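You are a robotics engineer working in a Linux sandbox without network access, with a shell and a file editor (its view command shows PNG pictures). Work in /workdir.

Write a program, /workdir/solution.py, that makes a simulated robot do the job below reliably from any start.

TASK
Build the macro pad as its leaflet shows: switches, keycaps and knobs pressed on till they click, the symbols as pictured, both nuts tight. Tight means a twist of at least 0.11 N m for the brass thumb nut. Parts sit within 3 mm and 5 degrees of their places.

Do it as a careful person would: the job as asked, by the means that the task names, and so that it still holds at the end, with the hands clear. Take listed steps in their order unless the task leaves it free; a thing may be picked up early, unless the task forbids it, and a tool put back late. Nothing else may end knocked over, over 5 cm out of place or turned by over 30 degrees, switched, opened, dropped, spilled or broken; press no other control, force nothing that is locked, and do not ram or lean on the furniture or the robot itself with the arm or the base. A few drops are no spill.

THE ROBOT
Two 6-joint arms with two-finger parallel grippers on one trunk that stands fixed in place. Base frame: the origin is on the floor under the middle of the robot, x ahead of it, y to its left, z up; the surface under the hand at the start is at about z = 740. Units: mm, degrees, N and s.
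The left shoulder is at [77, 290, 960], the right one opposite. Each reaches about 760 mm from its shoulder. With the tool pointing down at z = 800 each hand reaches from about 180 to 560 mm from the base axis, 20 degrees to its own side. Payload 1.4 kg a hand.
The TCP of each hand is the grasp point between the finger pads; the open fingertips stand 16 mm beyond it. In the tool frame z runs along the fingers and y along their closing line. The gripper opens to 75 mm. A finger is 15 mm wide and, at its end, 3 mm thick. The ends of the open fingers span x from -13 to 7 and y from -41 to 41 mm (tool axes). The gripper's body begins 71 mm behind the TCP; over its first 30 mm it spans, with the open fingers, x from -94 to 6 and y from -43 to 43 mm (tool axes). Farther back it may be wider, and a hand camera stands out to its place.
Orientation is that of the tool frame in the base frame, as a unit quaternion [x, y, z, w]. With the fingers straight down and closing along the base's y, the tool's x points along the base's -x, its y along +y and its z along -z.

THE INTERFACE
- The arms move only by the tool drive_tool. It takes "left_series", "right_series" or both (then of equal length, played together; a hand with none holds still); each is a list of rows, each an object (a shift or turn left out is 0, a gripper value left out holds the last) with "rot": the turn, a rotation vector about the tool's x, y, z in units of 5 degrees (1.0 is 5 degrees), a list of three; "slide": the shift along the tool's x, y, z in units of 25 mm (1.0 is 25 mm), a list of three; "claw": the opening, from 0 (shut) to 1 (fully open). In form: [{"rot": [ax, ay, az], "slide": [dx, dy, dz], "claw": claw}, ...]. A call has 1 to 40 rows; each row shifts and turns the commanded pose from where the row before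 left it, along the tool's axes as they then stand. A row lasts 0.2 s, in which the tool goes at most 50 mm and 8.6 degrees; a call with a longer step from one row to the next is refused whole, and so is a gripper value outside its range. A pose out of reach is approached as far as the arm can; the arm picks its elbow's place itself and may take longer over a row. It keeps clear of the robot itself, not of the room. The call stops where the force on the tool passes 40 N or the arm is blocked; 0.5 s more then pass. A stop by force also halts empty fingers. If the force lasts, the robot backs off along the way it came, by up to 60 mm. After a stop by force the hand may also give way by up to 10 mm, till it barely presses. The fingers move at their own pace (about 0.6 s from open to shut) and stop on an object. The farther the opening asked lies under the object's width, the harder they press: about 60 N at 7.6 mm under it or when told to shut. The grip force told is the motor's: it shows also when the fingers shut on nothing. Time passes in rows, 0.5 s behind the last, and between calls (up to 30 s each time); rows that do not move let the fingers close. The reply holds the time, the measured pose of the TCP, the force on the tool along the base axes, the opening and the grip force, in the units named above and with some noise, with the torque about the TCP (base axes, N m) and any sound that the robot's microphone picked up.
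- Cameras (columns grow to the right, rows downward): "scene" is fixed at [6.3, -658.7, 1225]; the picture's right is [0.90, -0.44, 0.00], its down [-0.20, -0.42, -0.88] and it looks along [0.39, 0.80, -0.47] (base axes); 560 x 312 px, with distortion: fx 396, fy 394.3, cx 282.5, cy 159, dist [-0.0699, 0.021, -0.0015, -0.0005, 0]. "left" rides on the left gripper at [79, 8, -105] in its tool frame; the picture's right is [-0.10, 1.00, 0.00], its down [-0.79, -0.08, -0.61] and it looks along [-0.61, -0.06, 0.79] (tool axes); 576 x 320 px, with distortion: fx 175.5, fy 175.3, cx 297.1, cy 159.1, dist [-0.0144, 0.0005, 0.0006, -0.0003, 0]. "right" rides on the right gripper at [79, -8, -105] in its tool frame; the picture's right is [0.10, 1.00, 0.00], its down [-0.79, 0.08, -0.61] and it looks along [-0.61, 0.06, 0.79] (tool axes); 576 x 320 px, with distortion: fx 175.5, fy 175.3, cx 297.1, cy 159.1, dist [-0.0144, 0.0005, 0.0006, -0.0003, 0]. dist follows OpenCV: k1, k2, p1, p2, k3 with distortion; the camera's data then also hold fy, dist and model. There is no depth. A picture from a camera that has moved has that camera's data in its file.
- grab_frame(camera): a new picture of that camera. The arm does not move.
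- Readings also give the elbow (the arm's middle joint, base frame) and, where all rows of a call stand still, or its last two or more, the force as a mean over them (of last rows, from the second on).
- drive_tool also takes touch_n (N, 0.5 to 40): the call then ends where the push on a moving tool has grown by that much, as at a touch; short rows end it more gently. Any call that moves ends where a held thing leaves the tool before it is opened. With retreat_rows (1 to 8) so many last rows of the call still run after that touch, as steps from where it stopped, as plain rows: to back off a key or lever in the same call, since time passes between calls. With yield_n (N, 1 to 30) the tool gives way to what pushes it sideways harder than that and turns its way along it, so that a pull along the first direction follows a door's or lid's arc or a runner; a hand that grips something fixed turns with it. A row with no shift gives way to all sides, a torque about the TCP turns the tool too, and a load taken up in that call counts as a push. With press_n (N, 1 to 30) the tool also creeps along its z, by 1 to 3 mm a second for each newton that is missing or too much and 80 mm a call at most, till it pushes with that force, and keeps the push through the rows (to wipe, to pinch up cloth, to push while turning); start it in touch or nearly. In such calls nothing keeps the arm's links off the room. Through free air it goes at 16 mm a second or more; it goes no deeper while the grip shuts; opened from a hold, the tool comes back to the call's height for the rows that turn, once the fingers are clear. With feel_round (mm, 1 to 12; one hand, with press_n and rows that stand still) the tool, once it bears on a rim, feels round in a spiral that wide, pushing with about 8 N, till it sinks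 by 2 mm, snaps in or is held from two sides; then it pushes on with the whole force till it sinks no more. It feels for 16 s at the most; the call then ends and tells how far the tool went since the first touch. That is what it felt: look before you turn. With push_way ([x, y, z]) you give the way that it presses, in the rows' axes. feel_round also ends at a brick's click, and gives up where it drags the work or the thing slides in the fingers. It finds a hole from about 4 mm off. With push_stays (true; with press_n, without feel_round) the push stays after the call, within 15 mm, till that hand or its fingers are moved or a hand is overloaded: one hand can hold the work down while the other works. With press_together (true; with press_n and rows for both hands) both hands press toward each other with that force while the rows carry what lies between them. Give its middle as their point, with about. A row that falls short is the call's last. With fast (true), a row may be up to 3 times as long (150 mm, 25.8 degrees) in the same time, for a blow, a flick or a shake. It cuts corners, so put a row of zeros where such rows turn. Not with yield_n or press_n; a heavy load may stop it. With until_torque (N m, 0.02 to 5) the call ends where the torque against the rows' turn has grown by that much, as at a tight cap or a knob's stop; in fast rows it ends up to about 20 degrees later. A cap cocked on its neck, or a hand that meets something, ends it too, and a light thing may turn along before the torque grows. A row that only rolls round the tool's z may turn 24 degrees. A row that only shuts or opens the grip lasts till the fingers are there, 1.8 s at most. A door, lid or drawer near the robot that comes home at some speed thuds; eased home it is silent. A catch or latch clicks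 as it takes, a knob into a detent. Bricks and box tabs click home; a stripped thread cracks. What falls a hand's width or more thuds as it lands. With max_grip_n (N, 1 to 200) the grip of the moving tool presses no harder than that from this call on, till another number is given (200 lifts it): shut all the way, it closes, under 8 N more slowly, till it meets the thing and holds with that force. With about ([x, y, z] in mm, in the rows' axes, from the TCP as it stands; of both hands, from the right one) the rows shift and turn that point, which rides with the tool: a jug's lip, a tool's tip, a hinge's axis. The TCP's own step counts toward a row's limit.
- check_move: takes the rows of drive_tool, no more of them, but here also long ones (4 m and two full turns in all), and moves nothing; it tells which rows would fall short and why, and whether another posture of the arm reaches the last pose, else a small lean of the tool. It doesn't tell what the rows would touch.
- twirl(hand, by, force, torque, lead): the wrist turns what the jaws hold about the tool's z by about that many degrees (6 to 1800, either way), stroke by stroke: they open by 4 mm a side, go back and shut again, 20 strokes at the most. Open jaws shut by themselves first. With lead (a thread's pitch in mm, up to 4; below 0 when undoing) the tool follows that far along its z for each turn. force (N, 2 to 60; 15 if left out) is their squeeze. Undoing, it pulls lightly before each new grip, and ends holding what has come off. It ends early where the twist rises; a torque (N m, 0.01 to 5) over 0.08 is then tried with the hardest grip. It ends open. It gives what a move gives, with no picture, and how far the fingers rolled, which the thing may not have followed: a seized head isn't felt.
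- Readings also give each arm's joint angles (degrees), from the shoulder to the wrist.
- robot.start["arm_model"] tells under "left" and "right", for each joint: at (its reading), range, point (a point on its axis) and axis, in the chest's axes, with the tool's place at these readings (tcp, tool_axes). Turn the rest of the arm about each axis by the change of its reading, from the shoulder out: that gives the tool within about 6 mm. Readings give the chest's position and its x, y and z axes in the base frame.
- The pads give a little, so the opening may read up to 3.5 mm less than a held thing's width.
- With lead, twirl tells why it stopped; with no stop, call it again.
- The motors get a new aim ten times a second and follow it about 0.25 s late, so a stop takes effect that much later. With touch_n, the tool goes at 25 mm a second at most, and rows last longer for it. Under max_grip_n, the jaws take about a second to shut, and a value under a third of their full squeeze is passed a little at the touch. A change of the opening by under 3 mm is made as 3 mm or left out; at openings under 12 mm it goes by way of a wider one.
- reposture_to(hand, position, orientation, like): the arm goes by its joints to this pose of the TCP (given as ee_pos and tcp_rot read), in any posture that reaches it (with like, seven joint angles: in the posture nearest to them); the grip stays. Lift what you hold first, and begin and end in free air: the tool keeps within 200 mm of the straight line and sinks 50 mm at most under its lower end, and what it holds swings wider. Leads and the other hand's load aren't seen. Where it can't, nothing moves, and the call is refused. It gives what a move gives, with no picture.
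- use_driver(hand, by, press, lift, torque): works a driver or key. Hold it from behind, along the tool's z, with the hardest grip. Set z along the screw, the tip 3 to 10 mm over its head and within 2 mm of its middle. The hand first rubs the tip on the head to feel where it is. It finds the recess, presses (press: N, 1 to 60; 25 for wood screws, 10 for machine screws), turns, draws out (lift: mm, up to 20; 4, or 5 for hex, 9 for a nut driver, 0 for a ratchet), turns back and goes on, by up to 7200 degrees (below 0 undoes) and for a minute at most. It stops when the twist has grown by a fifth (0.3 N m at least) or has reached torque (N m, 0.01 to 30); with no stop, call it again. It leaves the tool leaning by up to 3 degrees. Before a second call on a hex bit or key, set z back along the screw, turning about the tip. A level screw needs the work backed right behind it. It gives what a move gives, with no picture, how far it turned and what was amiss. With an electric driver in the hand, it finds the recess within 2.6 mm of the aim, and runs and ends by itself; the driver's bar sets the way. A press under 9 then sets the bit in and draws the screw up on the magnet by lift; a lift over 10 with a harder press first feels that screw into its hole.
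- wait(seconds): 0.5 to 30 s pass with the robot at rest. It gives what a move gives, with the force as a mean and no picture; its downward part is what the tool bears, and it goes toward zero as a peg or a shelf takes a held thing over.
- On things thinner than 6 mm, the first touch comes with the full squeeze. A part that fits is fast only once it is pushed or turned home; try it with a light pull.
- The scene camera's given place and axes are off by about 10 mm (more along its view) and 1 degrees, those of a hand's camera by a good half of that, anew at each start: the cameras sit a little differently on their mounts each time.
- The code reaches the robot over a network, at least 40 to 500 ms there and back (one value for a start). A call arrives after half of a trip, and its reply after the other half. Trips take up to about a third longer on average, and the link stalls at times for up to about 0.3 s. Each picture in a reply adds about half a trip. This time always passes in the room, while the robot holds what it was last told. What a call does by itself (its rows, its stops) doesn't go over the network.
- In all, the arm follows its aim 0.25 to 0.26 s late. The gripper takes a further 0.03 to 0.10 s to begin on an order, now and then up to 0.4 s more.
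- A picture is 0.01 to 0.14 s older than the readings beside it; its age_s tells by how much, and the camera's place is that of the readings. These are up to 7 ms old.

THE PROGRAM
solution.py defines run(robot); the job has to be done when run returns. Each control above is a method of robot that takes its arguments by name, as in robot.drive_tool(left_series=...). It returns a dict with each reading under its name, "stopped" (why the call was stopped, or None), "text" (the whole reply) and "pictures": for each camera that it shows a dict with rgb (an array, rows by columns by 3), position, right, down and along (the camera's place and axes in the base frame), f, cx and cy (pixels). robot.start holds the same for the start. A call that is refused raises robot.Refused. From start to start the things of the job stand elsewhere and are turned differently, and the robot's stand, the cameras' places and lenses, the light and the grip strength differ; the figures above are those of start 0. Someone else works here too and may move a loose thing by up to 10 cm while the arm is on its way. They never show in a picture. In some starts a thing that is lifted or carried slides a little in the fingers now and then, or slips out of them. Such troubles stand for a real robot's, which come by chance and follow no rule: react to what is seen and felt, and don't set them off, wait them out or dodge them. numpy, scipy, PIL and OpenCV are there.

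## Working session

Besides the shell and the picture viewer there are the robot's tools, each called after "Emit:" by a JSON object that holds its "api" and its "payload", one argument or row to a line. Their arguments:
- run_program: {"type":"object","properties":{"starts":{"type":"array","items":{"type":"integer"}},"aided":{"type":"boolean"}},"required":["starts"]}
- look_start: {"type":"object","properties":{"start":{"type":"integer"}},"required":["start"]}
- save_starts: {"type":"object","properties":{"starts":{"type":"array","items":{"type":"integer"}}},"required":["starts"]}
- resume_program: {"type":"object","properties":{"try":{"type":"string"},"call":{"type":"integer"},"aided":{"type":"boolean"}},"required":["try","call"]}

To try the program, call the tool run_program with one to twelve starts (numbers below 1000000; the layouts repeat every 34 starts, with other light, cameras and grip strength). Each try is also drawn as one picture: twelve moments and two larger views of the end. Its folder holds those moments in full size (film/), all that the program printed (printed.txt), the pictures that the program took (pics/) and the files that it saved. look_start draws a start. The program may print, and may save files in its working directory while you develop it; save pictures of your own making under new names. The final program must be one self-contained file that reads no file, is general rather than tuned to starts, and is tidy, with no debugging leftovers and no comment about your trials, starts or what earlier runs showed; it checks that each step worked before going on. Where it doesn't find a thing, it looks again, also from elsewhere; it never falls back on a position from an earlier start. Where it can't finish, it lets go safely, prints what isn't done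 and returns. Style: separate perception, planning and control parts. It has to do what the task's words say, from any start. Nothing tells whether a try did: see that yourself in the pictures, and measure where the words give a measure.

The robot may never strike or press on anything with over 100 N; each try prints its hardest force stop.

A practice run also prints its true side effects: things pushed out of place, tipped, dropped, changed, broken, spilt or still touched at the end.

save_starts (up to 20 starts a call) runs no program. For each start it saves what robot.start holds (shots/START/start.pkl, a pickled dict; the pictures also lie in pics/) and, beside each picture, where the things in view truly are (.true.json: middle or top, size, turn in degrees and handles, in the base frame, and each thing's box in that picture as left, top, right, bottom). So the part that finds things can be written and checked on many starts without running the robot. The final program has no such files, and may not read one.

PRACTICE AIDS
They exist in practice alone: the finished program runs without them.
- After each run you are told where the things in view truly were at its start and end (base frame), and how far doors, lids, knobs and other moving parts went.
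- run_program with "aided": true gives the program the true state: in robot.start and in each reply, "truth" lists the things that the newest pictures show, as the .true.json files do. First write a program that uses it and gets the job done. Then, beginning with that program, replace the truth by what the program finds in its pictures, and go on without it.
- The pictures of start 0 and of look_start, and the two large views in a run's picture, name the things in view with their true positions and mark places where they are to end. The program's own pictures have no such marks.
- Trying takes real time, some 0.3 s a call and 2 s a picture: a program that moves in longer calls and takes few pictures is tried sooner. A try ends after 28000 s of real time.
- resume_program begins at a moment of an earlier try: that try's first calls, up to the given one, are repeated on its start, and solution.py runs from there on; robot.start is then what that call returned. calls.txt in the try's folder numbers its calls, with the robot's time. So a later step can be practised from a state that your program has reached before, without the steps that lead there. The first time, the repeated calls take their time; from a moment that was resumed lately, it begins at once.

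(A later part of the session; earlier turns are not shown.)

```bash
cd /workdir; cat src/g_planning.py src/h_arm.py
```

```text
# =============================================================================
# Planning: how to take a part, and where to put it down on the way
# =============================================================================
YAWS = np.arange(-180, 180, 15.0)
LEANS = np.array([-35, -25, -12, 0, 10, 20, 30, 38, 45.0])
DOWN = np.array([[tool_down(yaw, lean) for lean in LEANS] for yaw in YAWS])
HOVER = 22.0
REGRASP_COST = 9.0
OUTER = np.vstack([corners(*block_) for block_ in (PALM, CAMERA, WRIST, ((-4, -41, 0), (7, 41, 16)))] + [(0, 0, -270)])


def hand_points(opening):
    """Points on the hand's surface, close together near the fingertips, and the room that each needs."""
    points = []
    for z in (16, 13, 10, 7, 3, -1, -6, -12, -22, -35, -50):
        back, thick = (np.interp(-z, -FINGER[:, 0], FINGER[:, i]) for i in (1, 2))
        across = np.linspace(back, FINGER_FRONT, 5 if z > 0 else 6)
        points += [(x, side * (opening / 2 + t), z) for x in across for side in (-1, 1) for t in (0, thick)]
    points += [(x, y, -64) for x in np.linspace(-94, 8, 6) for y in np.linspace(-47, 47, 5)]
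    points += [p for block_ in (PALM, CAMERA, WRIST) for p in corners(*block_)]
    points = np.array(points)
    return points, np.clip(0.06 * (np.linalg.norm(points - (0, 0, FINGER_TIP), axis=1) - 20), 0, 7)


def outer_points(tools):
    """The corners of the hand in one pose or in each of a stack."""
    return OUTER @ np.swapaxes(tools[..., :3, :3], -1, -2) + tools[..., None, :3, 3]


class Leaflet:
    """The leaflet behind the board, a sheet that leans back from its foot."""
    LEAN, HALF_WIDTH, HEIGHT = 26.0, 225.0, 300.0

    def __init__(self):
        self.stand((200, 0), 0)

    def stand(self, foot, yaw):
        self.pose = pose(rot_z(yaw) @ rot_y(self.LEAN), (*foot, TABLE_Z))
        self.normal = -self.pose[:3, 0]
        self.solid = (*box(self.pose, (0, -self.HALF_WIDTH, -60), (150, self.HALF_WIDTH, self.HEIGHT)), 0)

    def room(self, tools):
        return distance(outer_points(tools), self.solid).min(-1)


class Part:
    """A small part, and the seat that it has been put on, if any."""

    def __init__(self, kind, T):
        self.kind, self.pose, self.seat = kind, T, None

    def solid(self):
        half = self.kind.width / 2
        return self.pose, np.array([half, half, self.kind.height / 2]), 1.5 if self.kind.period else half


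class Seat:
    """A place on the case. The part's underside is at the height `mouth` as it enters; it slips in by `slip`
    and is at `home` once it has been pressed or screwed down. As far as `beside` off, it rests on the rim."""
    SIZES = {"switch": (0.0, 4.0, -5.0, 3.5), "keycap": (11.0, 3.0, 8.0, 3.8),
             "nut": (15.3, 3.7, 6.0, 4.0), "knob": (18.0, 4.0, 7.0, 6.0)}
    yaw = -90.0

    def __init__(self, case, kind, y):
        self.case, self.kind, self.y = case, kind, y
        self.mouth, self.slip, self.home, self.beside = self.SIZES[kind.family]

    def at(self, height):
        return self.case.pose @ pose(rot_z(self.yaw), (0, self.y, height + self.kind.height / 2))

    def awkwardness(self, leans):
        """A nut is turned by the wrist, so the hand has to stand upright."""
        return np.where((self.kind is NUT) & (leans != 0), np.inf, np.where(leans > 0, leans / 14, -leans / 9))


def distance(points, solid):
    """How far points lie outside a box whose upright edges are rounded."""
    T, half, radius = solid
    out = np.abs((points - T[:3, 3]) @ T[:3, :3]) - half
    for a, b, rounding in ((0, 1, radius), (0, 2, 0)):
        u, v = out[..., a] + rounding, out[..., b] + rounding
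        out[..., a] = np.hypot(np.maximum(u, 0), np.maximum(v, 0)) + np.minimum(np.maximum(u, v), 0) - rounding
    return out[..., 0]


def clearance(tools, opening, solids):
    """The room between the hand and the table or these solids, for each of a stack of tool poses."""
    local, room = hand_points(opening)
    points = local @ tools[:, :3, :3].transpose(0, 2, 1) + tools[:, None, :3, 3]
    least = (points[..., 2] - TABLE_Z - room).min(1)
    for solid in solids:
        T, half, _ = solid
        near = np.linalg.norm(points[..., :2] - T[:2, 3], axis=-1) < np.linalg.norm(half) + 15
        near &= points[..., 2] < T[2, 3] + np.abs(T[2, :3]) @ half + 15
        gaps = np.full(near.shape, 15.0)
        gaps[near] = distance(points[near], solid)
        least = np.minimum(least, (gaps - room).min(1))
    return least


def room_cost(room):
    return np.where(room > -0.5, np.maximum(2.5 - room, 0) ** 2, np.inf)


def reach_cost(arm, tools, hover=HOVER, ease=16.0):
    """A stretched arm is unsteady: the cost grows as the joints' margin falls under `ease`."""
    above = tools.copy()
    above[..., 2, 3] += hover
    margin = np.minimum(arm.margin(tools), arm.margin(above) + 3)
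    return np.where(margin > 1, (np.maximum(ease - margin, 0) / 5) ** 2, np.inf) + arm.crowding(tools)


def tool_poses(R, middles, offset):
    """Tool poses of orientations R that have a part's middle at this offset; stacks are broadcast."""
    places = middles - (R @ np.asarray(offset, float)[..., None])[..., 0]
    T = np.zeros(places.shape[:-1] + (4, 4))
    T[..., :3, :3], T[..., :3, 3], T[..., 3, 3] = R, places, 1
    return T


def pad_point(lean):
    """Where a part's middle should lie between the finger pads: near the lowest corner of a leaning hand."""
    return np.stack(np.broadcast_arrays(1.5 + 2.5 * np.clip(np.divide(lean, 20), -1.4, 1), 0.0, 13.0), -1)


def square_yaws(kind, R):
    """The yaws of the tool at which the fingers close squarely on the part's sides."""
    if not kind.period and abs(R[2, 2]) > 0.97:
        return YAWS
    normals = R.T[:2] if kind.period else [unit(np.cross(UP, R[:, 2]))]
    return np.array([wrap(np.degrees(np.arctan2(-n[0], n[1])) + half) for n in normals if abs(n[2]) < 0.5
                     for half in (0, 180)])


def squared(kind, R):
    """The part's orientation in the tool frame once the fingers have pressed its sides flat."""
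    normal = max(R.T[:2], key=lambda n: abs(n[1])) if kind.period else unit(np.eye(3)[1] - R[1, 2] * R[:, 2])
    return exp_rot(np.cross(normal * np.sign(normal[1]), (0, 1, 0))) @ R


class Grip:
    """One way to take a part: the arm, the tool's pose and the part's pose in the tool frame."""

    def __init__(self, arm, part, tool, yaw, lean, opening, square, cost):
        self.arm, self.tool, self.yaw, self.lean = arm, tool, yaw, lean
        self.opening, self.square, self.cost = opening, square, cost
        self.hold = inverse(tool) @ part.pose
        if square:
            self.hold[:3, :3] = squared(part.kind, self.hold[:3, :3])


class Planner:
    """Chooses the next pick of a part, and either its seat or a free spot on the mat to take it to."""
    SHIFTS = [((0, 0, 0), 0.0), ((0, 0, 1.4), 0.7), ((-2.5, 0, 0.5), 2.0), ((2.5, 0, 0.5), 2.0)]
    GAPS = [(5.0, 0.0), (3.0, 1.5), (1.8, 4.0)]

    def __init__(self, arms, solids, part, seat):
        self.arms, self.solids, self.part, self.kind, self.seat = arms, solids, part, part.kind, seat
        self.grips = sorted(self._grips(), key=lambda grip: grip.cost)
        self.entries = [self._entry_costs(arm) for arm in arms]

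    def _grips(self):
        R, middle = self.part.pose[:3, :3], self.part.pose[:3, 3]
        true_yaws = square_yaws(self.kind, R)
        others = [yaw for yaw in YAWS if np.abs(wrap(true_yaws - yaw)).min(initial=90) > 10]
        if abs(R[2, 2]) < 0.97:
            others += list(wrap(true_yaws + 90))
        for i, yaw in enumerate(np.r_[true_yaws, others]):
            square = i < len(true_yaws)
            skew = abs(wrap(true_yaws - yaw, 90)).min(initial=20)
            leans = LEANS if square else LEANS[2:]
            width = np.ptp(self.kind.points @ (R.T @ tool_down(yaw)[:, 1]))
            axes = np.array([tool_down(yaw, lean) for lean in leans])
            offsets = pad_point(leans * (R[2, 2] > 0.97 or not square))[:, None] + [shift for shift, _ in self.SHIFTS]
            tools = tool_poses(axes[:, None], middle, offsets)
            flat = tools.reshape(-1, 4, 4)
            reach = [reach_cost(arm, tools) for arm in self.arms]
            if not np.isfinite(reach).any():
                continue
            shut = clearance(flat, width, self.solids)
            costs = np.array([room_cost(np.minimum(clearance(flat, width + 2 * gap, self.solids), shut)) + extra
                              for gap, extra in self.GAPS]).reshape(len(self.GAPS), *tools.shape[:2])
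            costs += np.array([extra for _, extra in self.SHIFTS]) + skew / 6
            for arm, arm_cost in zip(self.arms, reach):
                for j, lean in enumerate(leans):
                    total = costs[:, j] + arm_cost[j]
                    gap, shift = np.unravel_index(total.argmin(), total.shape)
                    if np.isfinite(total.min()):
                        yield Grip(arm, self.part, tools[j, shift], yaw, lean, width + 2 * self.GAPS[gap][0], square,
                                   total.min())

    def _entry_costs(self, arm):
        """The cost of fitting the part, for each yaw (from the case's) and lean of the tool."""
        entry = self.seat.at(self.seat.mouth)
        tools = tool_poses(self.seat.case.pose[:3, :3] @ DOWN, entry[:3, 3], pad_point(LEANS))
        cost = reach_cost(arm, tools, 12, 23) + self.seat.awkwardness(LEANS)
        possible = np.isfinite(cost)
        tools[..., 2, 3] -= self.seat.slip
        room = clearance(tools[possible], self.kind.width + 2, self.solids)
        cost[possible] += np.where(room > -2.5, np.maximum(2 - room, 0), np.inf)
        return cost

    def _fits(self, spin):
        """The yaws, as indices, at which a tool that is turned by `spin` from the part can fit it."""
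        if not self.kind.period:
            return np.arange(len(YAWS))
        return np.flatnonzero(np.abs(wrap(YAWS - spin - self.seat.yaw, self.kind.period)) < 7.6)

    def _entry(self, arm, R, yaw, lean):
        """The least cost, and the yaw for it, of fitting an upright part of orientation R from this grip."""
        fits = self._fits(yaw - yaw_of(R))
        costs = self.entries[self.arms.index(arm)][fits, np.searchsorted(LEANS, lean)]
        return costs.min(), YAWS[fits[costs.argmin()]]

    def direct(self):
        """The best way straight to the seat: (cost, grip, yaw of the tool there)."""
        ways = [(np.inf, None, None)]
        for grip in self.grips if tilt_of(self.part.pose) < 10 else []:
            if grip.square:
                cost, yaw = self._entry(grip.arm, self.part.pose, grip.yaw, grip.lean)
                ways.append((grip.cost + cost, grip, yaw))
        return min(ways, key=lambda way: way[0])

    def _landing(self, R):
        """The tilt in which a part let go in this orientation comes to rest, and the risk that it does not."""
        tilt = tilt_of(R)
        rest = min(self.kind.rests, key=lambda rest: abs(rest - tilt) - 6 * (rest == 0))
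        return rest, (abs(rest - tilt) / 11) ** 2 if abs(rest - tilt) < 33 else np.inf

    def _next_grips(self, R):
        """For a part at rest in orientation R: (arm's index, yaw, lean's index, cost of what is then left)."""
        tilt = tilt_of(R)
        for yaw in square_yaws(self.kind, R):
            for j, lean in enumerate(LEANS):
                for i, arm in enumerate(self.arms):
                    if tilt < 1:
                        left = self._entry(arm, R, yaw, lean)[0]
                    else:
                        turned = [tool_down(0, end) @ tool_down(yaw, lean).T @ R for end in LEANS[[0, -1]]]
                        left = min(REGRASP_COST * (1.5 + 1.5 * np.ceil(rest / 110)) + risk if rest < tilt - 20 else np.inf
                                   for rest, risk in map(self._landing, turned))
                    if np.isfinite(left):
                        yield i, yaw, j, left

    def _spots(self):
        spots = np.array([(x, y, 8) for x in np.arange(-96, 97, 24.0) for y in np.arange(-275, 276, 25.0)])
        room = np.min([distance(spots, solid) for solid in self.solids[1:]], axis=0)
        return spots[room > 21], 0.1 * np.maximum(45 - room[room > 21], 0)

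    def staged(self):
        """The best way to a spot on the mat that brings the part nearer to its seat: (cost, grip, tool's pose there)."""
        spots, cramped = self._spots()
        tools = tool_poses(DOWN, spots[:, None, None], pad_point(0))
        reach = np.array([reach_cost(arm, tools) for arm in self.arms])
        prospects, ways = {}, []
        for grip in self.grips:
            for j, lean in enumerate(LEANS):
                R = tool_down(0, lean) @ grip.hold[:3, :3]
                rest, risk = self._landing(R)
                if lean != grip.lean and not (grip.square and tilt_of(self.part.pose) >= 10) or not np.isfinite(risk):
                    continue
                R = turn(unit(np.cross(UP, R[:, 2])), np.radians(rest - tilt_of(R))) @ R if tilt_of(R) % 180 > 0.1 else R
                key = rest, tuple(np.rint(wrap(square_yaws(self.kind, R)[:1]) / 15)), round(yaw_of(R) / 15) * bool(
                    self.kind.period), tuple(np.rint(R[:, 2]))
                if key not in prospects:
                    prospects[key] = np.full(reach.shape[1:3], np.inf)
                    for i, yaw, k, left in self._next_grips(R):
                        costs = np.roll(reach[i, :, :, k], -round(yaw / 15), axis=1) + left
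                        prospects[key] = np.minimum(prospects[key], costs)
                costs = reach[self.arms.index(grip.arm), :, :, j] + prospects[key]
                costs = costs + cramped[:, None] + np.linalg.norm(spots - self.part.pose[:3, 3], axis=1)[:, None] / 300
                costs += grip.cost + risk + REGRASP_COST + abs(lean) / 40
                for best in np.argsort(costs, axis=None)[:6]:
                    spot, yaw = np.unravel_index(best, costs.shape)
                    ways.append((costs[spot, yaw], grip, spots[spot], DOWN[yaw, j]))
        best = np.inf, None, None
        for cost, grip, spot, axes in sorted(ways, key=lambda way: way[0]):
            if cost >= best[0]:
                break
            tool = resting(self.kind, axes @ grip.hold[:3, :3], spot) @ inverse(grip.hold)
            tool[2, 3] += max(0, 1.2 - apply(tool, hand_points(0)[0])[:, 2].min())
            cost += room_cost(clearance(tool[None], grip.opening, self.solids[1:]) - 1)[0]
            best = min(best, (cost, grip, tool), key=lambda way: way[0])
        return best


# =============================================================================
# Control: one arm
# =============================================================================
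class Trouble(Exception):
    """A step did not go as planned."""


class Arm:
    """Drives one arm in its joint space, against the joints' friction and softness."""
    STIFFNESS = np.array([80, 80, 80, 10, 10, 10.0])      # N m / rad
    STICKY = np.radians([0.5, 0.25, 0.3, 1.0, 1.0, 1.0])  # how readily each joint is used for a correction
    MOST_LEAD = np.radians([[-1], [1]]) * [1.0, 1.5, 1.5, 2.0, 2.0, 4.0]
    KICK = np.radians([0.2, 0.3, 0.4, 0.4, 0.4, 0.4])
    SAFE_Z = 75.0

    def __init__(self, robot, hand, leaflet):
        self.robot, self.hand, self.leaflet = robot, hand, leaflet
        self.held = self.hold = None
        self.heard = []
        self.side = 1 if hand == "left" else -1
        self.kinematics = Kinematics(robot.start, hand)
        self.model = HandModel(self.kinematics, Picture(robot.start["pictures"][hand]))
        self.q = self.aim = self.kinematics.zero
        self.command = self.kinematics.tool
        self.band = np.radians([[-0.27, -0.95, -0.9, -0.2, -0.38, -0.33], [0.27, 0.95, 0.3, 0.55, 0.38, 0.33]])
        self.read(robot.start)

    @property
    def lead(self):
        return self.aim - self.q

    @property
    def tool(self):
        return self.model.tool(self.q, self.lead)

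    def set_joints(self, q):
        self.model.moved(q - self.q)
        self.q = q

    def read(self, reply):
        def value(name):
            return reply[f"{self.hand}_{name}"]

        q = np.radians(value("joint angles"))[Kinematics.JOINTS]
        T, J = self.kinematics.jacobian(q)
        error = difference(T, pose(Rotation.from_quat(value("tcp_rot")).as_matrix(), value("ee_pos")))
        weight = np.r_[np.full(3, 15.0), np.full(3, 1000.0)]
        J = J * weight[:, None]
        self.set_joints(q + np.linalg.solve(J.T @ J + 1500 ** 2 * np.eye(6), J.T @ (weight * error)))
        self.opening, self.grip, self.force = value("opening"), value("grip_force"), np.array(value("contact_force"))
        self.heard += [line for line in reply["text"].splitlines() if line.startswith("heard")]
        self.reply = reply

    def margin(self, T):
        return self.kinematics.margin(self.model.joints(T))

    def resync(self):
        self.aim, self.command = self.q, self.kinematics.forward(self.q)

    def play(self, aims, opening=None, **options):
        """Commands these joint angles, a row each. Returns why the arm stopped early, if it did."""
        path, command, last = [], self.command, self.aim
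        for aim in aims:
            size = difference(command, self.kinematics.forward(aim))
            count = int(max(np.linalg.norm(size[:3]) / 42, np.degrees(np.linalg.norm(size[3:])) / 7.5)) + 1
            for i in range(1, count + 1):
                q = last + (aim - last) * i / count
                step = inverse(command) @ self.kinematics.forward(q)
                step[:3, 3] = step[:3, 3].round(1)
                row = {"rot": (np.degrees(log_rot(step[:3, :3])) / 5).tolist(), "slide": (step[:3, 3] / 25).tolist()}
                if opening is not None:
                    row["claw"] = float(np.clip(opening / WIDEST, 0, 1))
                command = command @ pose(exp_rot(np.radians(row["rot"]) * 5), step[:3, 3])
                path.append((row, q, command))
            last = aim
        for i in range(0, len(path), 40):
            part = path[i:i + 40]
            reply = self.robot.drive_tool(**{f"{self.hand}_series": [row for row, _, _ in part]}, **options)
            self.read(reply)
            _, self.aim, self.command = part[-1]
            if reply["stopped"] or "out of reach" in reply["text"]:
                self.resync()
                return reply["stopped"] or "out of reach"
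        return None

    def fingers(self, opening, rows=1, **options):
        """Works the fingers, with every joint resting in the middle of its friction."""
        return self.play([self.q + self.band.mean(0)] * rows, opening, **options)

    def follow(self, joints, opening=None, **options):
        """Goes through these joint angles, aiming ahead of each by as much as friction holds back."""
        lead, last, aims, run = self.lead, self.q, [], np.zeros(6)
        for q in joints:
            step = q - last
            run = np.where(run * step > 0, run, 0) + step
            lead = np.clip(lead + np.where(np.abs(run) > 0.003, 4 * step, 0), *self.band)
            aims.append(q + lead)
            last = q
        stopped = self.play(aims, opening, **options)
        if not stopped:
            for j in np.flatnonzero(np.abs(run) > 0.04):
                way = int(run[j] > 0)
                self.band[way, j] += 0.15 * np.clip(self.lead[j] - self.band[way, j], -0.01, 0.01)
        return stopped

    def crowding(self, tools):
        """A cost that grows as the hand nears the robot's own plinth."""
        return np.where((room := self.plinth_room(tools)) > 6, (np.maximum(25 - room, 0) / 8) ** 2, np.inf)

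    def plinth_room(self, tools):
        points = outer_points(inverse(self.model.stand) @ tools)
        u, v = points[..., 0] - PLINTH[0], points[..., 2] - PLINTH[1]
        return (np.hypot(np.maximum(u, 0), np.maximum(v, 0)) + np.minimum(np.maximum(u, v), 0)).min(-1)

    def within_reach(self, T):
        """The pose, drawn toward the shoulder as far as it takes to reach it."""
        inward = unit((apply(self.model.stand, self.kinematics.points[0]) - T[:3, 3]) * (1, 1, 0))
        poses = np.array([shifted(T, inward * d) for d in range(0, 80, 3)])
        return poses[np.argmax(np.minimum(self.margin(poses), 3))]

    def eased(self, T, floor):
        """A pose on the way, moved clear of the things on the table, the leaflet and the plinth."""
        T = raised(T, max(0, floor - T[2, 3]))
        T = shifted(T, self.leaflet.normal * max(0, 22 - self.leaflet.room(T)))
        return self.within_reach(shifted(T, np.array([0.7, 0, 0.7]) * max(0, 22 - self.plinth_room(T))))

    @staticmethod
    def line(start, end, step):
        """Poses along the straight line between two."""
        way = difference(start, end)
        count = int(max(np.linalg.norm(way[:3]), np.degrees(np.linalg.norm(way[3:])) * 4) / step) + 1
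        return np.array([nudged(start, way * (i + 1) / count) for i in range(count)])

    def slide(self, T, step=10.0, **options):
        """A straight move."""
        joints = self.model.joints(self.line(self.tool, T, step))
        if self.kinematics.margin(joints).min() < -5:
            raise Trouble("a pose is out of reach")
        return self.follow(joints, **options)

    def travel(self, T, opening=None, height=SAFE_Z):
        """Goes up, across at a safe height and down to the pose."""
        now = self.tool
        tops = [raised(P, max(0, height - P[2, 3])) for P in (now, T)]
        up, down = ([self.within_reach(P) for P in self.line(*ends, 12)] for ends in ((now, tops[0]), (T, tops[1])))
        start, end = self.model.joints(np.array([up[-1], down[-1]]))
        count = int(np.degrees(np.abs(end - start) * (2, 2, 1.5, 1, 1, 1)).max() / 7) + 1
        across = []
        for i in range(1, count):
            q = start + (end - start) * i / count
            eased = self.model.joints(self.eased(self.model.tool(q), height))
            across.append(eased if self.kinematics.margin(eased) > 0 and np.abs(eased - q).max() < 1 else q)
        joints = [*self.model.joints(np.array(up)), *across, end, *self.model.joints(np.array(down[::-1] + [T]))]
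        stopped = self.follow(joints, opening)
        if stopped:
            raise Trouble(f"the {self.hand} arm was stopped: {stopped}")

    def correct(self, error, point):
        """One small step that takes out this error of a point of the hand, by the nimbler joints."""
        weight = np.r_[np.full(3, 1 / 0.4), np.full(3, 1 / np.radians(1.0))]
        J = self.model.jacobian(self.q, self.lead, point) * weight[:, None]
        scale = self.STICKY * max(1.0, np.linalg.norm(error[:3]) / 3, np.degrees(np.linalg.norm(error[3:])))
        step = np.linalg.solve(J.T @ J + np.diag(scale ** -2), J.T @ (weight * error))
        edge_lead = np.where(step > 0, self.band[1], self.band[0])
        wanted = np.clip(np.abs(step) / np.radians(0.15), 0, 1)
        slack = np.maximum((0.5 * edge_lead - self.lead) * np.sign(step), 0) * np.sign(step)
        lead = self.lead + 0.8 * step + wanted ** 2 * slack
        return self.play([self.q + np.clip(lead, *(self.band + self.MOST_LEAD))])

    def settle(self, T, across=0.7, along=1.0, point=(0, 0, 10), tries=12):
        """Corrects till a point of the hand is within these distances, level and in height, of its goal."""
        for attempt in range(tries + 1):
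            error = self.error(T, point)
            if (np.linalg.norm(error[:2]) < across and abs(error[2]) < along
                    and np.linalg.norm(error[3:]) < np.radians(1.5)):
                return True
            if attempt < tries:
                error[2] = np.sign(error[2]) * max(abs(error[2]) - along / 3, 0)
                if self.correct(error, apply(self.tool, point)):
                    break
        return False

    def error(self, T, point=(0, 0, 10)):
        offset = pose(p=point)
        return difference(self.tool @ offset, T @ offset)

    def peck(self, T, trim, lift, depth):
        """Lifts the hand and lowers it through the pose T. Every joint makes its last move the same way each
        time, so the hand lands where it did before, but for the change of `trim`."""
        above, through, below = self.model.joints(np.array([raised(T, h) for h in (lift, 1.5, -depth)]))
        way = np.where(np.abs(below - above) > 0.002, np.sign(below - above), (1, 1, 1, 1, -1, 1))
        ahead, back = (np.where(way * side > 0, self.band[1], self.band[0]) for side in (1, -1))
        extra = np.linalg.solve(self.model.jacobian(self.q, 0, T[:3, 3]), trim)
        out = above - way * np.maximum(self.KICK - np.abs(through - above), 0) + back + extra
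        down = [through + (below - through) * share + ahead + extra for share in np.linspace(0, 1, 4)]
        return self.play([self.q + back + extra, out, out, down[0], *down])

    def load(self, force, point, torque=(0, 0, 0)):
        """The change of aim with which the hand pushes with this force (N) and torque (N m) at a point."""
        J = self.model.jacobian(self.q, self.lead, point)
        return J.T @ np.r_[np.asarray(force) / 1000, torque] / self.STIFFNESS
```

```bash
cd /workdir; cat src/i_cell.py src/j_skills.py src/k_frame.py
```

```text
# =============================================================================
# Control: both arms and what is known of the room
# =============================================================================
def planar(shift, turn_deg):
    return spread((shift, shift, 0.01), (0.002, 0.002, turn_deg))


class Cell:
    """Takes pictures and keeps the poses of the hands, the case and the frame up to date."""

    def __init__(self, robot):
        self.robot = robot
        self.leaflet = Leaflet()
        self.arms = [Arm(robot, hand, self.leaflet) for hand in HANDS]
        self.parts = []
        self.framed = False
        self.board = Body(board_edges())
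        self.case = Body(case_edges(), pose(p=(55, 0, CASE_HEIGHT)), planar(1, 0.4),
                         [box(np.eye(4), (*-PLATE, -CASE_HEIGHT), (*PLATE, 0))])
        self.frame = Body(frame_edges(), pose(p=(-60, 0, RAIL_HEIGHT)), planar(1, 0.4), frame_boxes())

    def other(self, arm):
        return self.arms[1 - self.arms.index(arm)]

    def solids(self, but=None):
        """All that a hand could run into, the board first."""
        fixed = [box(np.eye(4), (*-BOARD, TABLE_Z), (*BOARD, 0))]
        fixed += [box(pose(p=(*pad, 0)), (-PAD_HALF, -PAD_HALF, 0), (PAD_HALF, PAD_HALF, PAD_HEIGHT)) for pad in PADS]
        fixed += [box(pose(p=(-60, y, 0)), (-28, -7, 0), (28, 7, RAIL_HEIGHT)) for y in RAILS_Y]
        fixed += [box(self.case.pose, (-4, y - 4, 0), (4, y + 4, STUD_HEIGHT)) for y in STUDS_Y + SHAFTS_Y]
        fixed += self.case.solids()[:1] + [box(self.frame.pose, (*-PLATE, -RAIL_HEIGHT), (*PLATE, FRAME_HEIGHT))]
        return ([(T, half, 0) for T, half in fixed] + [self.leaflet.solid]
                + [part.solid() for part in self.parts if part is not but])

    def snap(self, arm):
        return Picture(self.robot.grab_frame(camera=arm.hand)["pictures"][arm.hand])

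    def mask(self, arm, picture):
        picture.pose = arm.model.mount
        for hull in hand_hulls(arm.opening):
            picture.hide(hull)
        picture.covered = picture.hidden.copy()
        if isinstance(arm.held, Part):
            picture.hide(apply(arm.hold, 1.1 * arm.held.kind.points))

    def locate(self, arm, picture, widen):
        """Fits the camera's pose, and those of the case and the frame, to a picture."""
        predicted, covariance, H = arm.model.predict(arm.q, arm.lead)
        covariance = 2 * covariance + spread(0.5 + widen, 0.15 + widen / 4)
        sigma = np.sqrt(np.diag(covariance))
        reach = np.clip(2.5 * picture.K[0, 0] * (sigma[:3].max() / max(predicted[2, 3], 100) + sigma[3:].max()), 4, 36)
        bodies = [self.board, self.case] + [self.frame] * (not self.framed and arm.held is not self.frame)
        before = [body.pose for body in bodies]
        picture.pose = predicted
        screens = [part.solid()[:2] for part in self.parts if part is not arm.held]
        if arm.held is self.frame:
            screens.append(box(arm.tool @ arm.hold, (*-PLATE - 1.5, 0), (*PLATE + 1.5, FRAME_HEIGHT)))
        fit = EdgeFit(picture, covariance, bodies, screens).run(reach)
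        picture.share = fit.share_found()
        if picture.share < 0.45:
            picture.pose = predicted
            for body, T in zip(bodies, before):
                body.pose = T
            return False
        picture.step = difference(predicted, picture.pose)
        picture.covariance = fit.block(picture)
        arm.model.learn(H, picture.step, covariance, picture.covariance)
        for body in fit.free[1:]:
            body.covariance = fit.block(body) + planar(0.05, 0.02)
        self.follow_case()
        return True

    def follow_case(self):
        """What is on the case goes with it."""
        if self.framed:
            self.frame.pose = self.case.pose
        for part in self.parts:
            if part.seat:
                part.pose = part.seat.at(part.seat.home)

    def update_case(self):
        """The edges that the case shows, with what has been put on it."""
        filled = [part.seat.y for part in self.parts if part.seat]
        self.case.edges = case_edges([i for i, y in enumerate(SOCKETS_Y) if y not in filled], not self.framed)
        if self.framed:
            self.case.edges = np.vstack([self.case.edges, frame_edges(False)])
            self.case.boxes = self.case.boxes[:1] + frame_boxes()
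        self.follow_case()

    def doubt_case(self, shift=1.0):
        self.case.covariance = self.case.covariance + planar(shift, shift / 2)

    def look(self, arm):
        picture = self.snap(arm)
        self.mask(arm, picture)
        picture.located = self.locate(arm, picture, 0) or self.locate(arm, picture, 5)
        picture.hidden = picture.covered
        return picture


# =============================================================================
# Control: taking, putting down and fitting
# =============================================================================
class Missing(Trouble):
    """A part is not where it was, or has left the fingers."""


def log(*words):
    pass


class Handling:
    """The moves of one hand with one thing."""
    GRIP_N = 35.0

    def __init__(self, cell, arm):
        self.cell, self.arm = cell, arm

    def look(self):
        if self.arm.held and self.arm.opening < 9:
            self.arm.held = None
            raise Missing("the part has left the fingers")
        return self.cell.look(self.arm)

    def align(self, goal, across, along, point=(0, 0, 10), rounds=3, see=None):
        """Corrects and looks in turn, till the hand is seen at the pose that `goal()` gives."""
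        for _ in range(rounds):
            self.arm.settle(goal(), across, along, point, 8)
            picture = self.look()
            if see:
                see(picture)
            if self.arm.settle(goal(), 1.25 * across, 1.25 * along, point, 0):
                break
        return picture

    def take(self, part, grip):
        arm, kind = self.arm, part.kind
        level = inverse(part.pose) @ grip.tool

        def see(picture, slack=1.5):
            moves, limits = freedoms(kind, part.pose, False, (slack, slack, 0.02), 3.0)
            if tilt_of(part.pose) % 180 > 10:
                moves, limits = np.vstack([moves[:3], np.r_[0, 0, 0, np.radians(2.5) * UP]]), np.r_[limits[:3], 1.0]
            gain, part.pose = fit_part([Patch(picture, part.pose[:3, 3])], kind, part.pose, moves, limits)
            return gain

        arm.travel(raised(grip.tool, HOVER), grip.opening)
        picture = self.look()
        gain = see(picture, 3.0)
        log("hover", gain, part.pose[:3, 3])
        if gain < 40:
            raise Missing(f"the {kind.name} is not where it was")
        arm.settle(raised(part.pose @ level, HOVER), 2.0, 4.0, tries=4)
        for height, across, along in ((10, 0.9, 2.0), (0, 0.8, 0.6)):
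            arm.slide(raised(part.pose @ level, height + 1), 4)
            self.align(lambda: raised(part.pose @ level, height), across, along, rounds=2, see=see)
        arm.fingers(0, 2, max_grip_n=self.GRIP_N)
        hold = inverse(arm.tool) @ part.pose
        hold[1, 3] = 0
        if grip.square:
            hold[:3, :3] = squared(kind, hold[:3, :3])
        arm.held, arm.hold = part, hold
        log("closed", arm.opening, hold[:3, 3], "wanted", grip.hold[:3, 3])
        arm.slide(arm.within_reach(raised(arm.tool, HOVER)), 6)
        arm.hold = shifted(arm.hold, self.see_held(self.look()))

    def see_held(self, picture, reach=4.0, level=False):
        """How the picture shifts the held part in the hand: across the line of sight, or on the level."""
        arm, kind = self.arm, self.arm.held.kind
        tool = picture.pose @ inverse(arm.model.mount)
        T, across = tool @ arm.hold, tool[:3, 1]
        way = unit(np.cross(across, UP if level else T[:3, 3] - picture.eye))
        patch = Patch(picture, T[:3, 3], 19)
        steps = np.linspace(-reach, reach, 2 * int(reach / 0.8) + 1)
        best = max(steps, key=lambda step: patch.explain(kind, shifted(T, step * way))[0] - step ** 2)
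        moves = np.c_[0.4 * np.array([way, across]), np.zeros((2, 3))]
        gain, seen = fit_part([patch], kind, shifted(T, best * way), moves, np.array([4.0, 1.2]))
        shift = (seen[:3, 3] - T[:3, 3]) @ way
        log("   held", gain, shift)
        return shift * way @ tool[:3, :3] * (gain > 60)

    def let_go(self, opening, lift=HOVER):
        arm = self.arm
        arm.fingers(opening, 3)
        arm.held = None
        arm.slide(arm.within_reach(raised(arm.tool, lift)), 5)

    def put_down(self, part, tool, opening):
        arm, kind = self.arm, part.kind
        spot = (tool @ arm.hold)[:3, 3]

        def goal(height):
            T = resting(kind, tool[:3, :3] @ arm.hold[:3, :3], spot) @ inverse(arm.hold)
            return raised(T, height + max(0, 0.7 - apply(T, hand_points(0)[0])[:, 2].min()))

        arm.travel(goal(HOVER))
        arm.hold = shifted(arm.hold, self.see_held(self.look()))
        arm.slide(goal(5), 5)
        self.align(lambda: goal(4), 2.5, 1.5, rounds=1)
        arm.slide(goal(0.5), 1.5)
        arm.settle(goal(0), 4.0, 0.6, tries=5)
        part.pose = arm.tool @ arm.hold
        self.let_go(opening + 4)

    def push(self, force, point):
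        """Leans on a point of the hand from above with this force, and eases off. Tells whether that clicked."""
        arm = self.arm
        rest, heard = arm.q + arm.band.mean(0), len(arm.heard)
        load = arm.load(-force * UP, apply(arm.tool, point))
        arm.play([rest + share * load for share in (0.25, 0.5, 0.75, 1, 1, 1, 1, 0.6, 0.2)])
        return len(arm.heard) > heard


class Fitting(Handling):
    """Brings a held part into its seat."""
    SEARCH = [(0, 0)] * 4 + [0.4 * np.sqrt(i) * np.array([np.cos(2.4 * i), np.sin(2.4 * i)]) for i in range(2, 30)]
    SUNK = 2.0

    def __init__(self, cell, arm, seat, yaw, lean):
        super().__init__(cell, arm)
        self.seat, self.kind, self.yaw, self.lean = seat, seat.kind, yaw, lean
        self.trim, self.pecks = np.zeros(6), 0

    @property
    def foot(self):
        return apply(self.arm.hold, (0, 0, -self.kind.height / 2))

    def goal(self, height, aside=(0, 0)):
        R = self.cell.case.pose[:3, :3] @ tool_down(self.yaw, self.lean)
        R = exp_rot(np.cross(R @ self.arm.hold[:3, 2], UP)) @ R
        return pose(R, self.seat.at(self.seat.mouth + height)[:3, 3] + (*aside, 0) - R @ self.arm.hold[:3, 3])

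    def peck(self, goal, point, depth=5.0):
        """One touch at the pose that `goal()` gives. Returns the picture after it and the miss of the point."""
        arm = self.arm
        arm.peck(goal(), self.trim, max(5.0, 3 - arm.error(goal(), point)[2]), depth)
        self.cell.doubt_case(0.3)
        picture = self.look()
        miss = arm.error(goal())
        miss[:3] = arm.error(goal(), point)[:3] * (1, 1, 0) - np.cross(miss[3:], arm.tool[:3, :3] @ point) * (1, 1, 0)
        self.trim += miss * max(0.35, 1 / (1 + 0.7 * self.pecks))
        self.pecks += 1
        return picture, -arm.error(goal(), point)[:3]

    def enter(self):
        """Touches the rim to learn its height, then touches down again and again till the part sinks in."""
        arm = self.arm
        arm.travel(arm.within_reach(self.goal(16)))
        arm.hold = shifted(arm.hold, self.see_held(self.look()))
        arm.slide(self.goal(10), 4)
        self.align(lambda: self.goal(9), 1.2, 2.0, self.foot, 1)
        heights, heard = [], len(arm.heard)
        for aside in [(-self.seat.beside, 0)] + self.SEARCH:
            picture, miss = self.peck(lambda: self.goal(0, aside), self.foot)
            log("peck", np.array(aside), miss, arm.force[2], arm.hold[:3, 3], arm.heard[heard:], tag=picture)
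            if heights and (miss[2] < -self.SUNK or len(arm.heard) > heard):
                return len(arm.heard) > heard
            if miss[2] < 3.5:
                heights.append(miss[2])
                rim = np.quantile(heights[-3:], 0.5, method="lower")
                heights = [height - rim for height in heights]
                arm.hold = shifted(arm.hold, -rim * arm.tool[2, :3])
                arm.hold = shifted(arm.hold, self.see_held(picture, 2.4, True) * max(0.4, 1 / len(heights)))
        raise Trouble(f"the {self.kind.name} does not go in")

    def press_from_above(self, height, forces):
        """Presses on the part's top with the shut fingers till it clicks."""
        arm = self.arm
        tip = np.array([1.5 + 5.5 * np.sign(self.lean), 0, FINGER_TIP])

        def goal():
            R = self.cell.case.pose[:3, :3] @ tool_down(self.yaw, self.lean)
            return pose(R, apply(self.cell.case.pose, (0, self.seat.y, height)) - R @ tip)

        arm.fingers(0, 1, max_grip_n=15)
        for _ in range(6):
            _, miss = self.peck(goal, tip, 3.0)
            log("top", miss)
            if np.linalg.norm(miss[:2]) < 1.6:
                for force in forces:
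                    if self.push(force, tip):
                        log("click", force)
                        return True
                break
        return False


class Framing(Fitting):
    """Takes the wooden frame by its long sides and lowers it over the studs."""
    GRIP_N, OPENING, PAD = 30.0, 66.0, (1.5, 0.0, 9.0)
    STUD_TOP = 16.0

    def __init__(self, cell, arm, yaw, lean, along):
        Handling.__init__(self, cell, arm)
        self.trim, self.pecks = np.zeros(6), 0
        self.level = tool_poses(tool_down(yaw, lean), np.array([0, along, FRAME_HEIGHT / 2]), self.PAD)
        self.grasp = np.array([0, along, 0])

    def see(self, picture, shift=1.0, turn_deg=1.0):
        """Refines the held frame's pose in the hand."""
        arm, in_world = self.arm, picture.pose
        H = carry(arm.hold[:3, 3] - self.PAD) @ np.kron(np.eye(2), arm.hold[:3, :3])
        doubt = spread((0.5, shift, shift), (2 * turn_deg, 0.7, 0.5))
        frame = Body(frame_edges(), arm.hold, H @ doubt @ H.T, frame_boxes())
        picture.pose = arm.model.mount
        share = EdgeFit(picture, spread(0.01, 0.001), [frame]).run(8 * shift).share_found()
        picture.pose = in_world
        log("   frame", share, frame.seen, np.r_[(d := difference(np.eye(4), self.level @ frame.pose))[:3], np.degrees(d[3:])])
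        if share > 0.45:
            arm.hold = frame.pose

    def take(self):
        arm, frame = self.arm, self.cell.frame

        def goal(height):
            return raised(frame.pose @ self.level, height)

        arm.travel(arm.within_reach(goal(30)), self.OPENING)
        self.align(lambda: goal(25), 2.0, 4.0, rounds=1)
        arm.slide(goal(1), 5)
        self.align(lambda: goal(0), 1.2, 1.0, rounds=2)
        arm.fingers(0, 2, max_grip_n=self.GRIP_N)
        arm.held, arm.hold = frame, inverse(self.level)
        log("closed", arm.opening)
        arm.slide(arm.within_reach(raised(arm.tool, 30)), 5)
        self.see(self.look(), 2.0, 2.0)

    def goal(self, height, aside=(0, 0)):
        """The tool's pose with the frame this high over the studs' tops."""
        case, hold = self.cell.case.pose, self.arm.hold
        R = case[:3, :3] @ self.level[:3, :3]
        R = rot_z(yaw_of(case) - yaw_of(R @ hold[:3, :3])) @ R
        return pose(R, apply(case, self.grasp + (*aside, self.STUD_TOP + height)) - R @ apply(hold, self.grasp))

    def ends(self):
        """Where the two holes are from the studs' tops."""
        studs = np.array([(0, y, 0) for y in STUDS_Y])
        return apply(inverse(self.cell.case.pose) @ self.arm.tool @ self.arm.hold, studs) - studs - self.STUD_TOP * UP
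```

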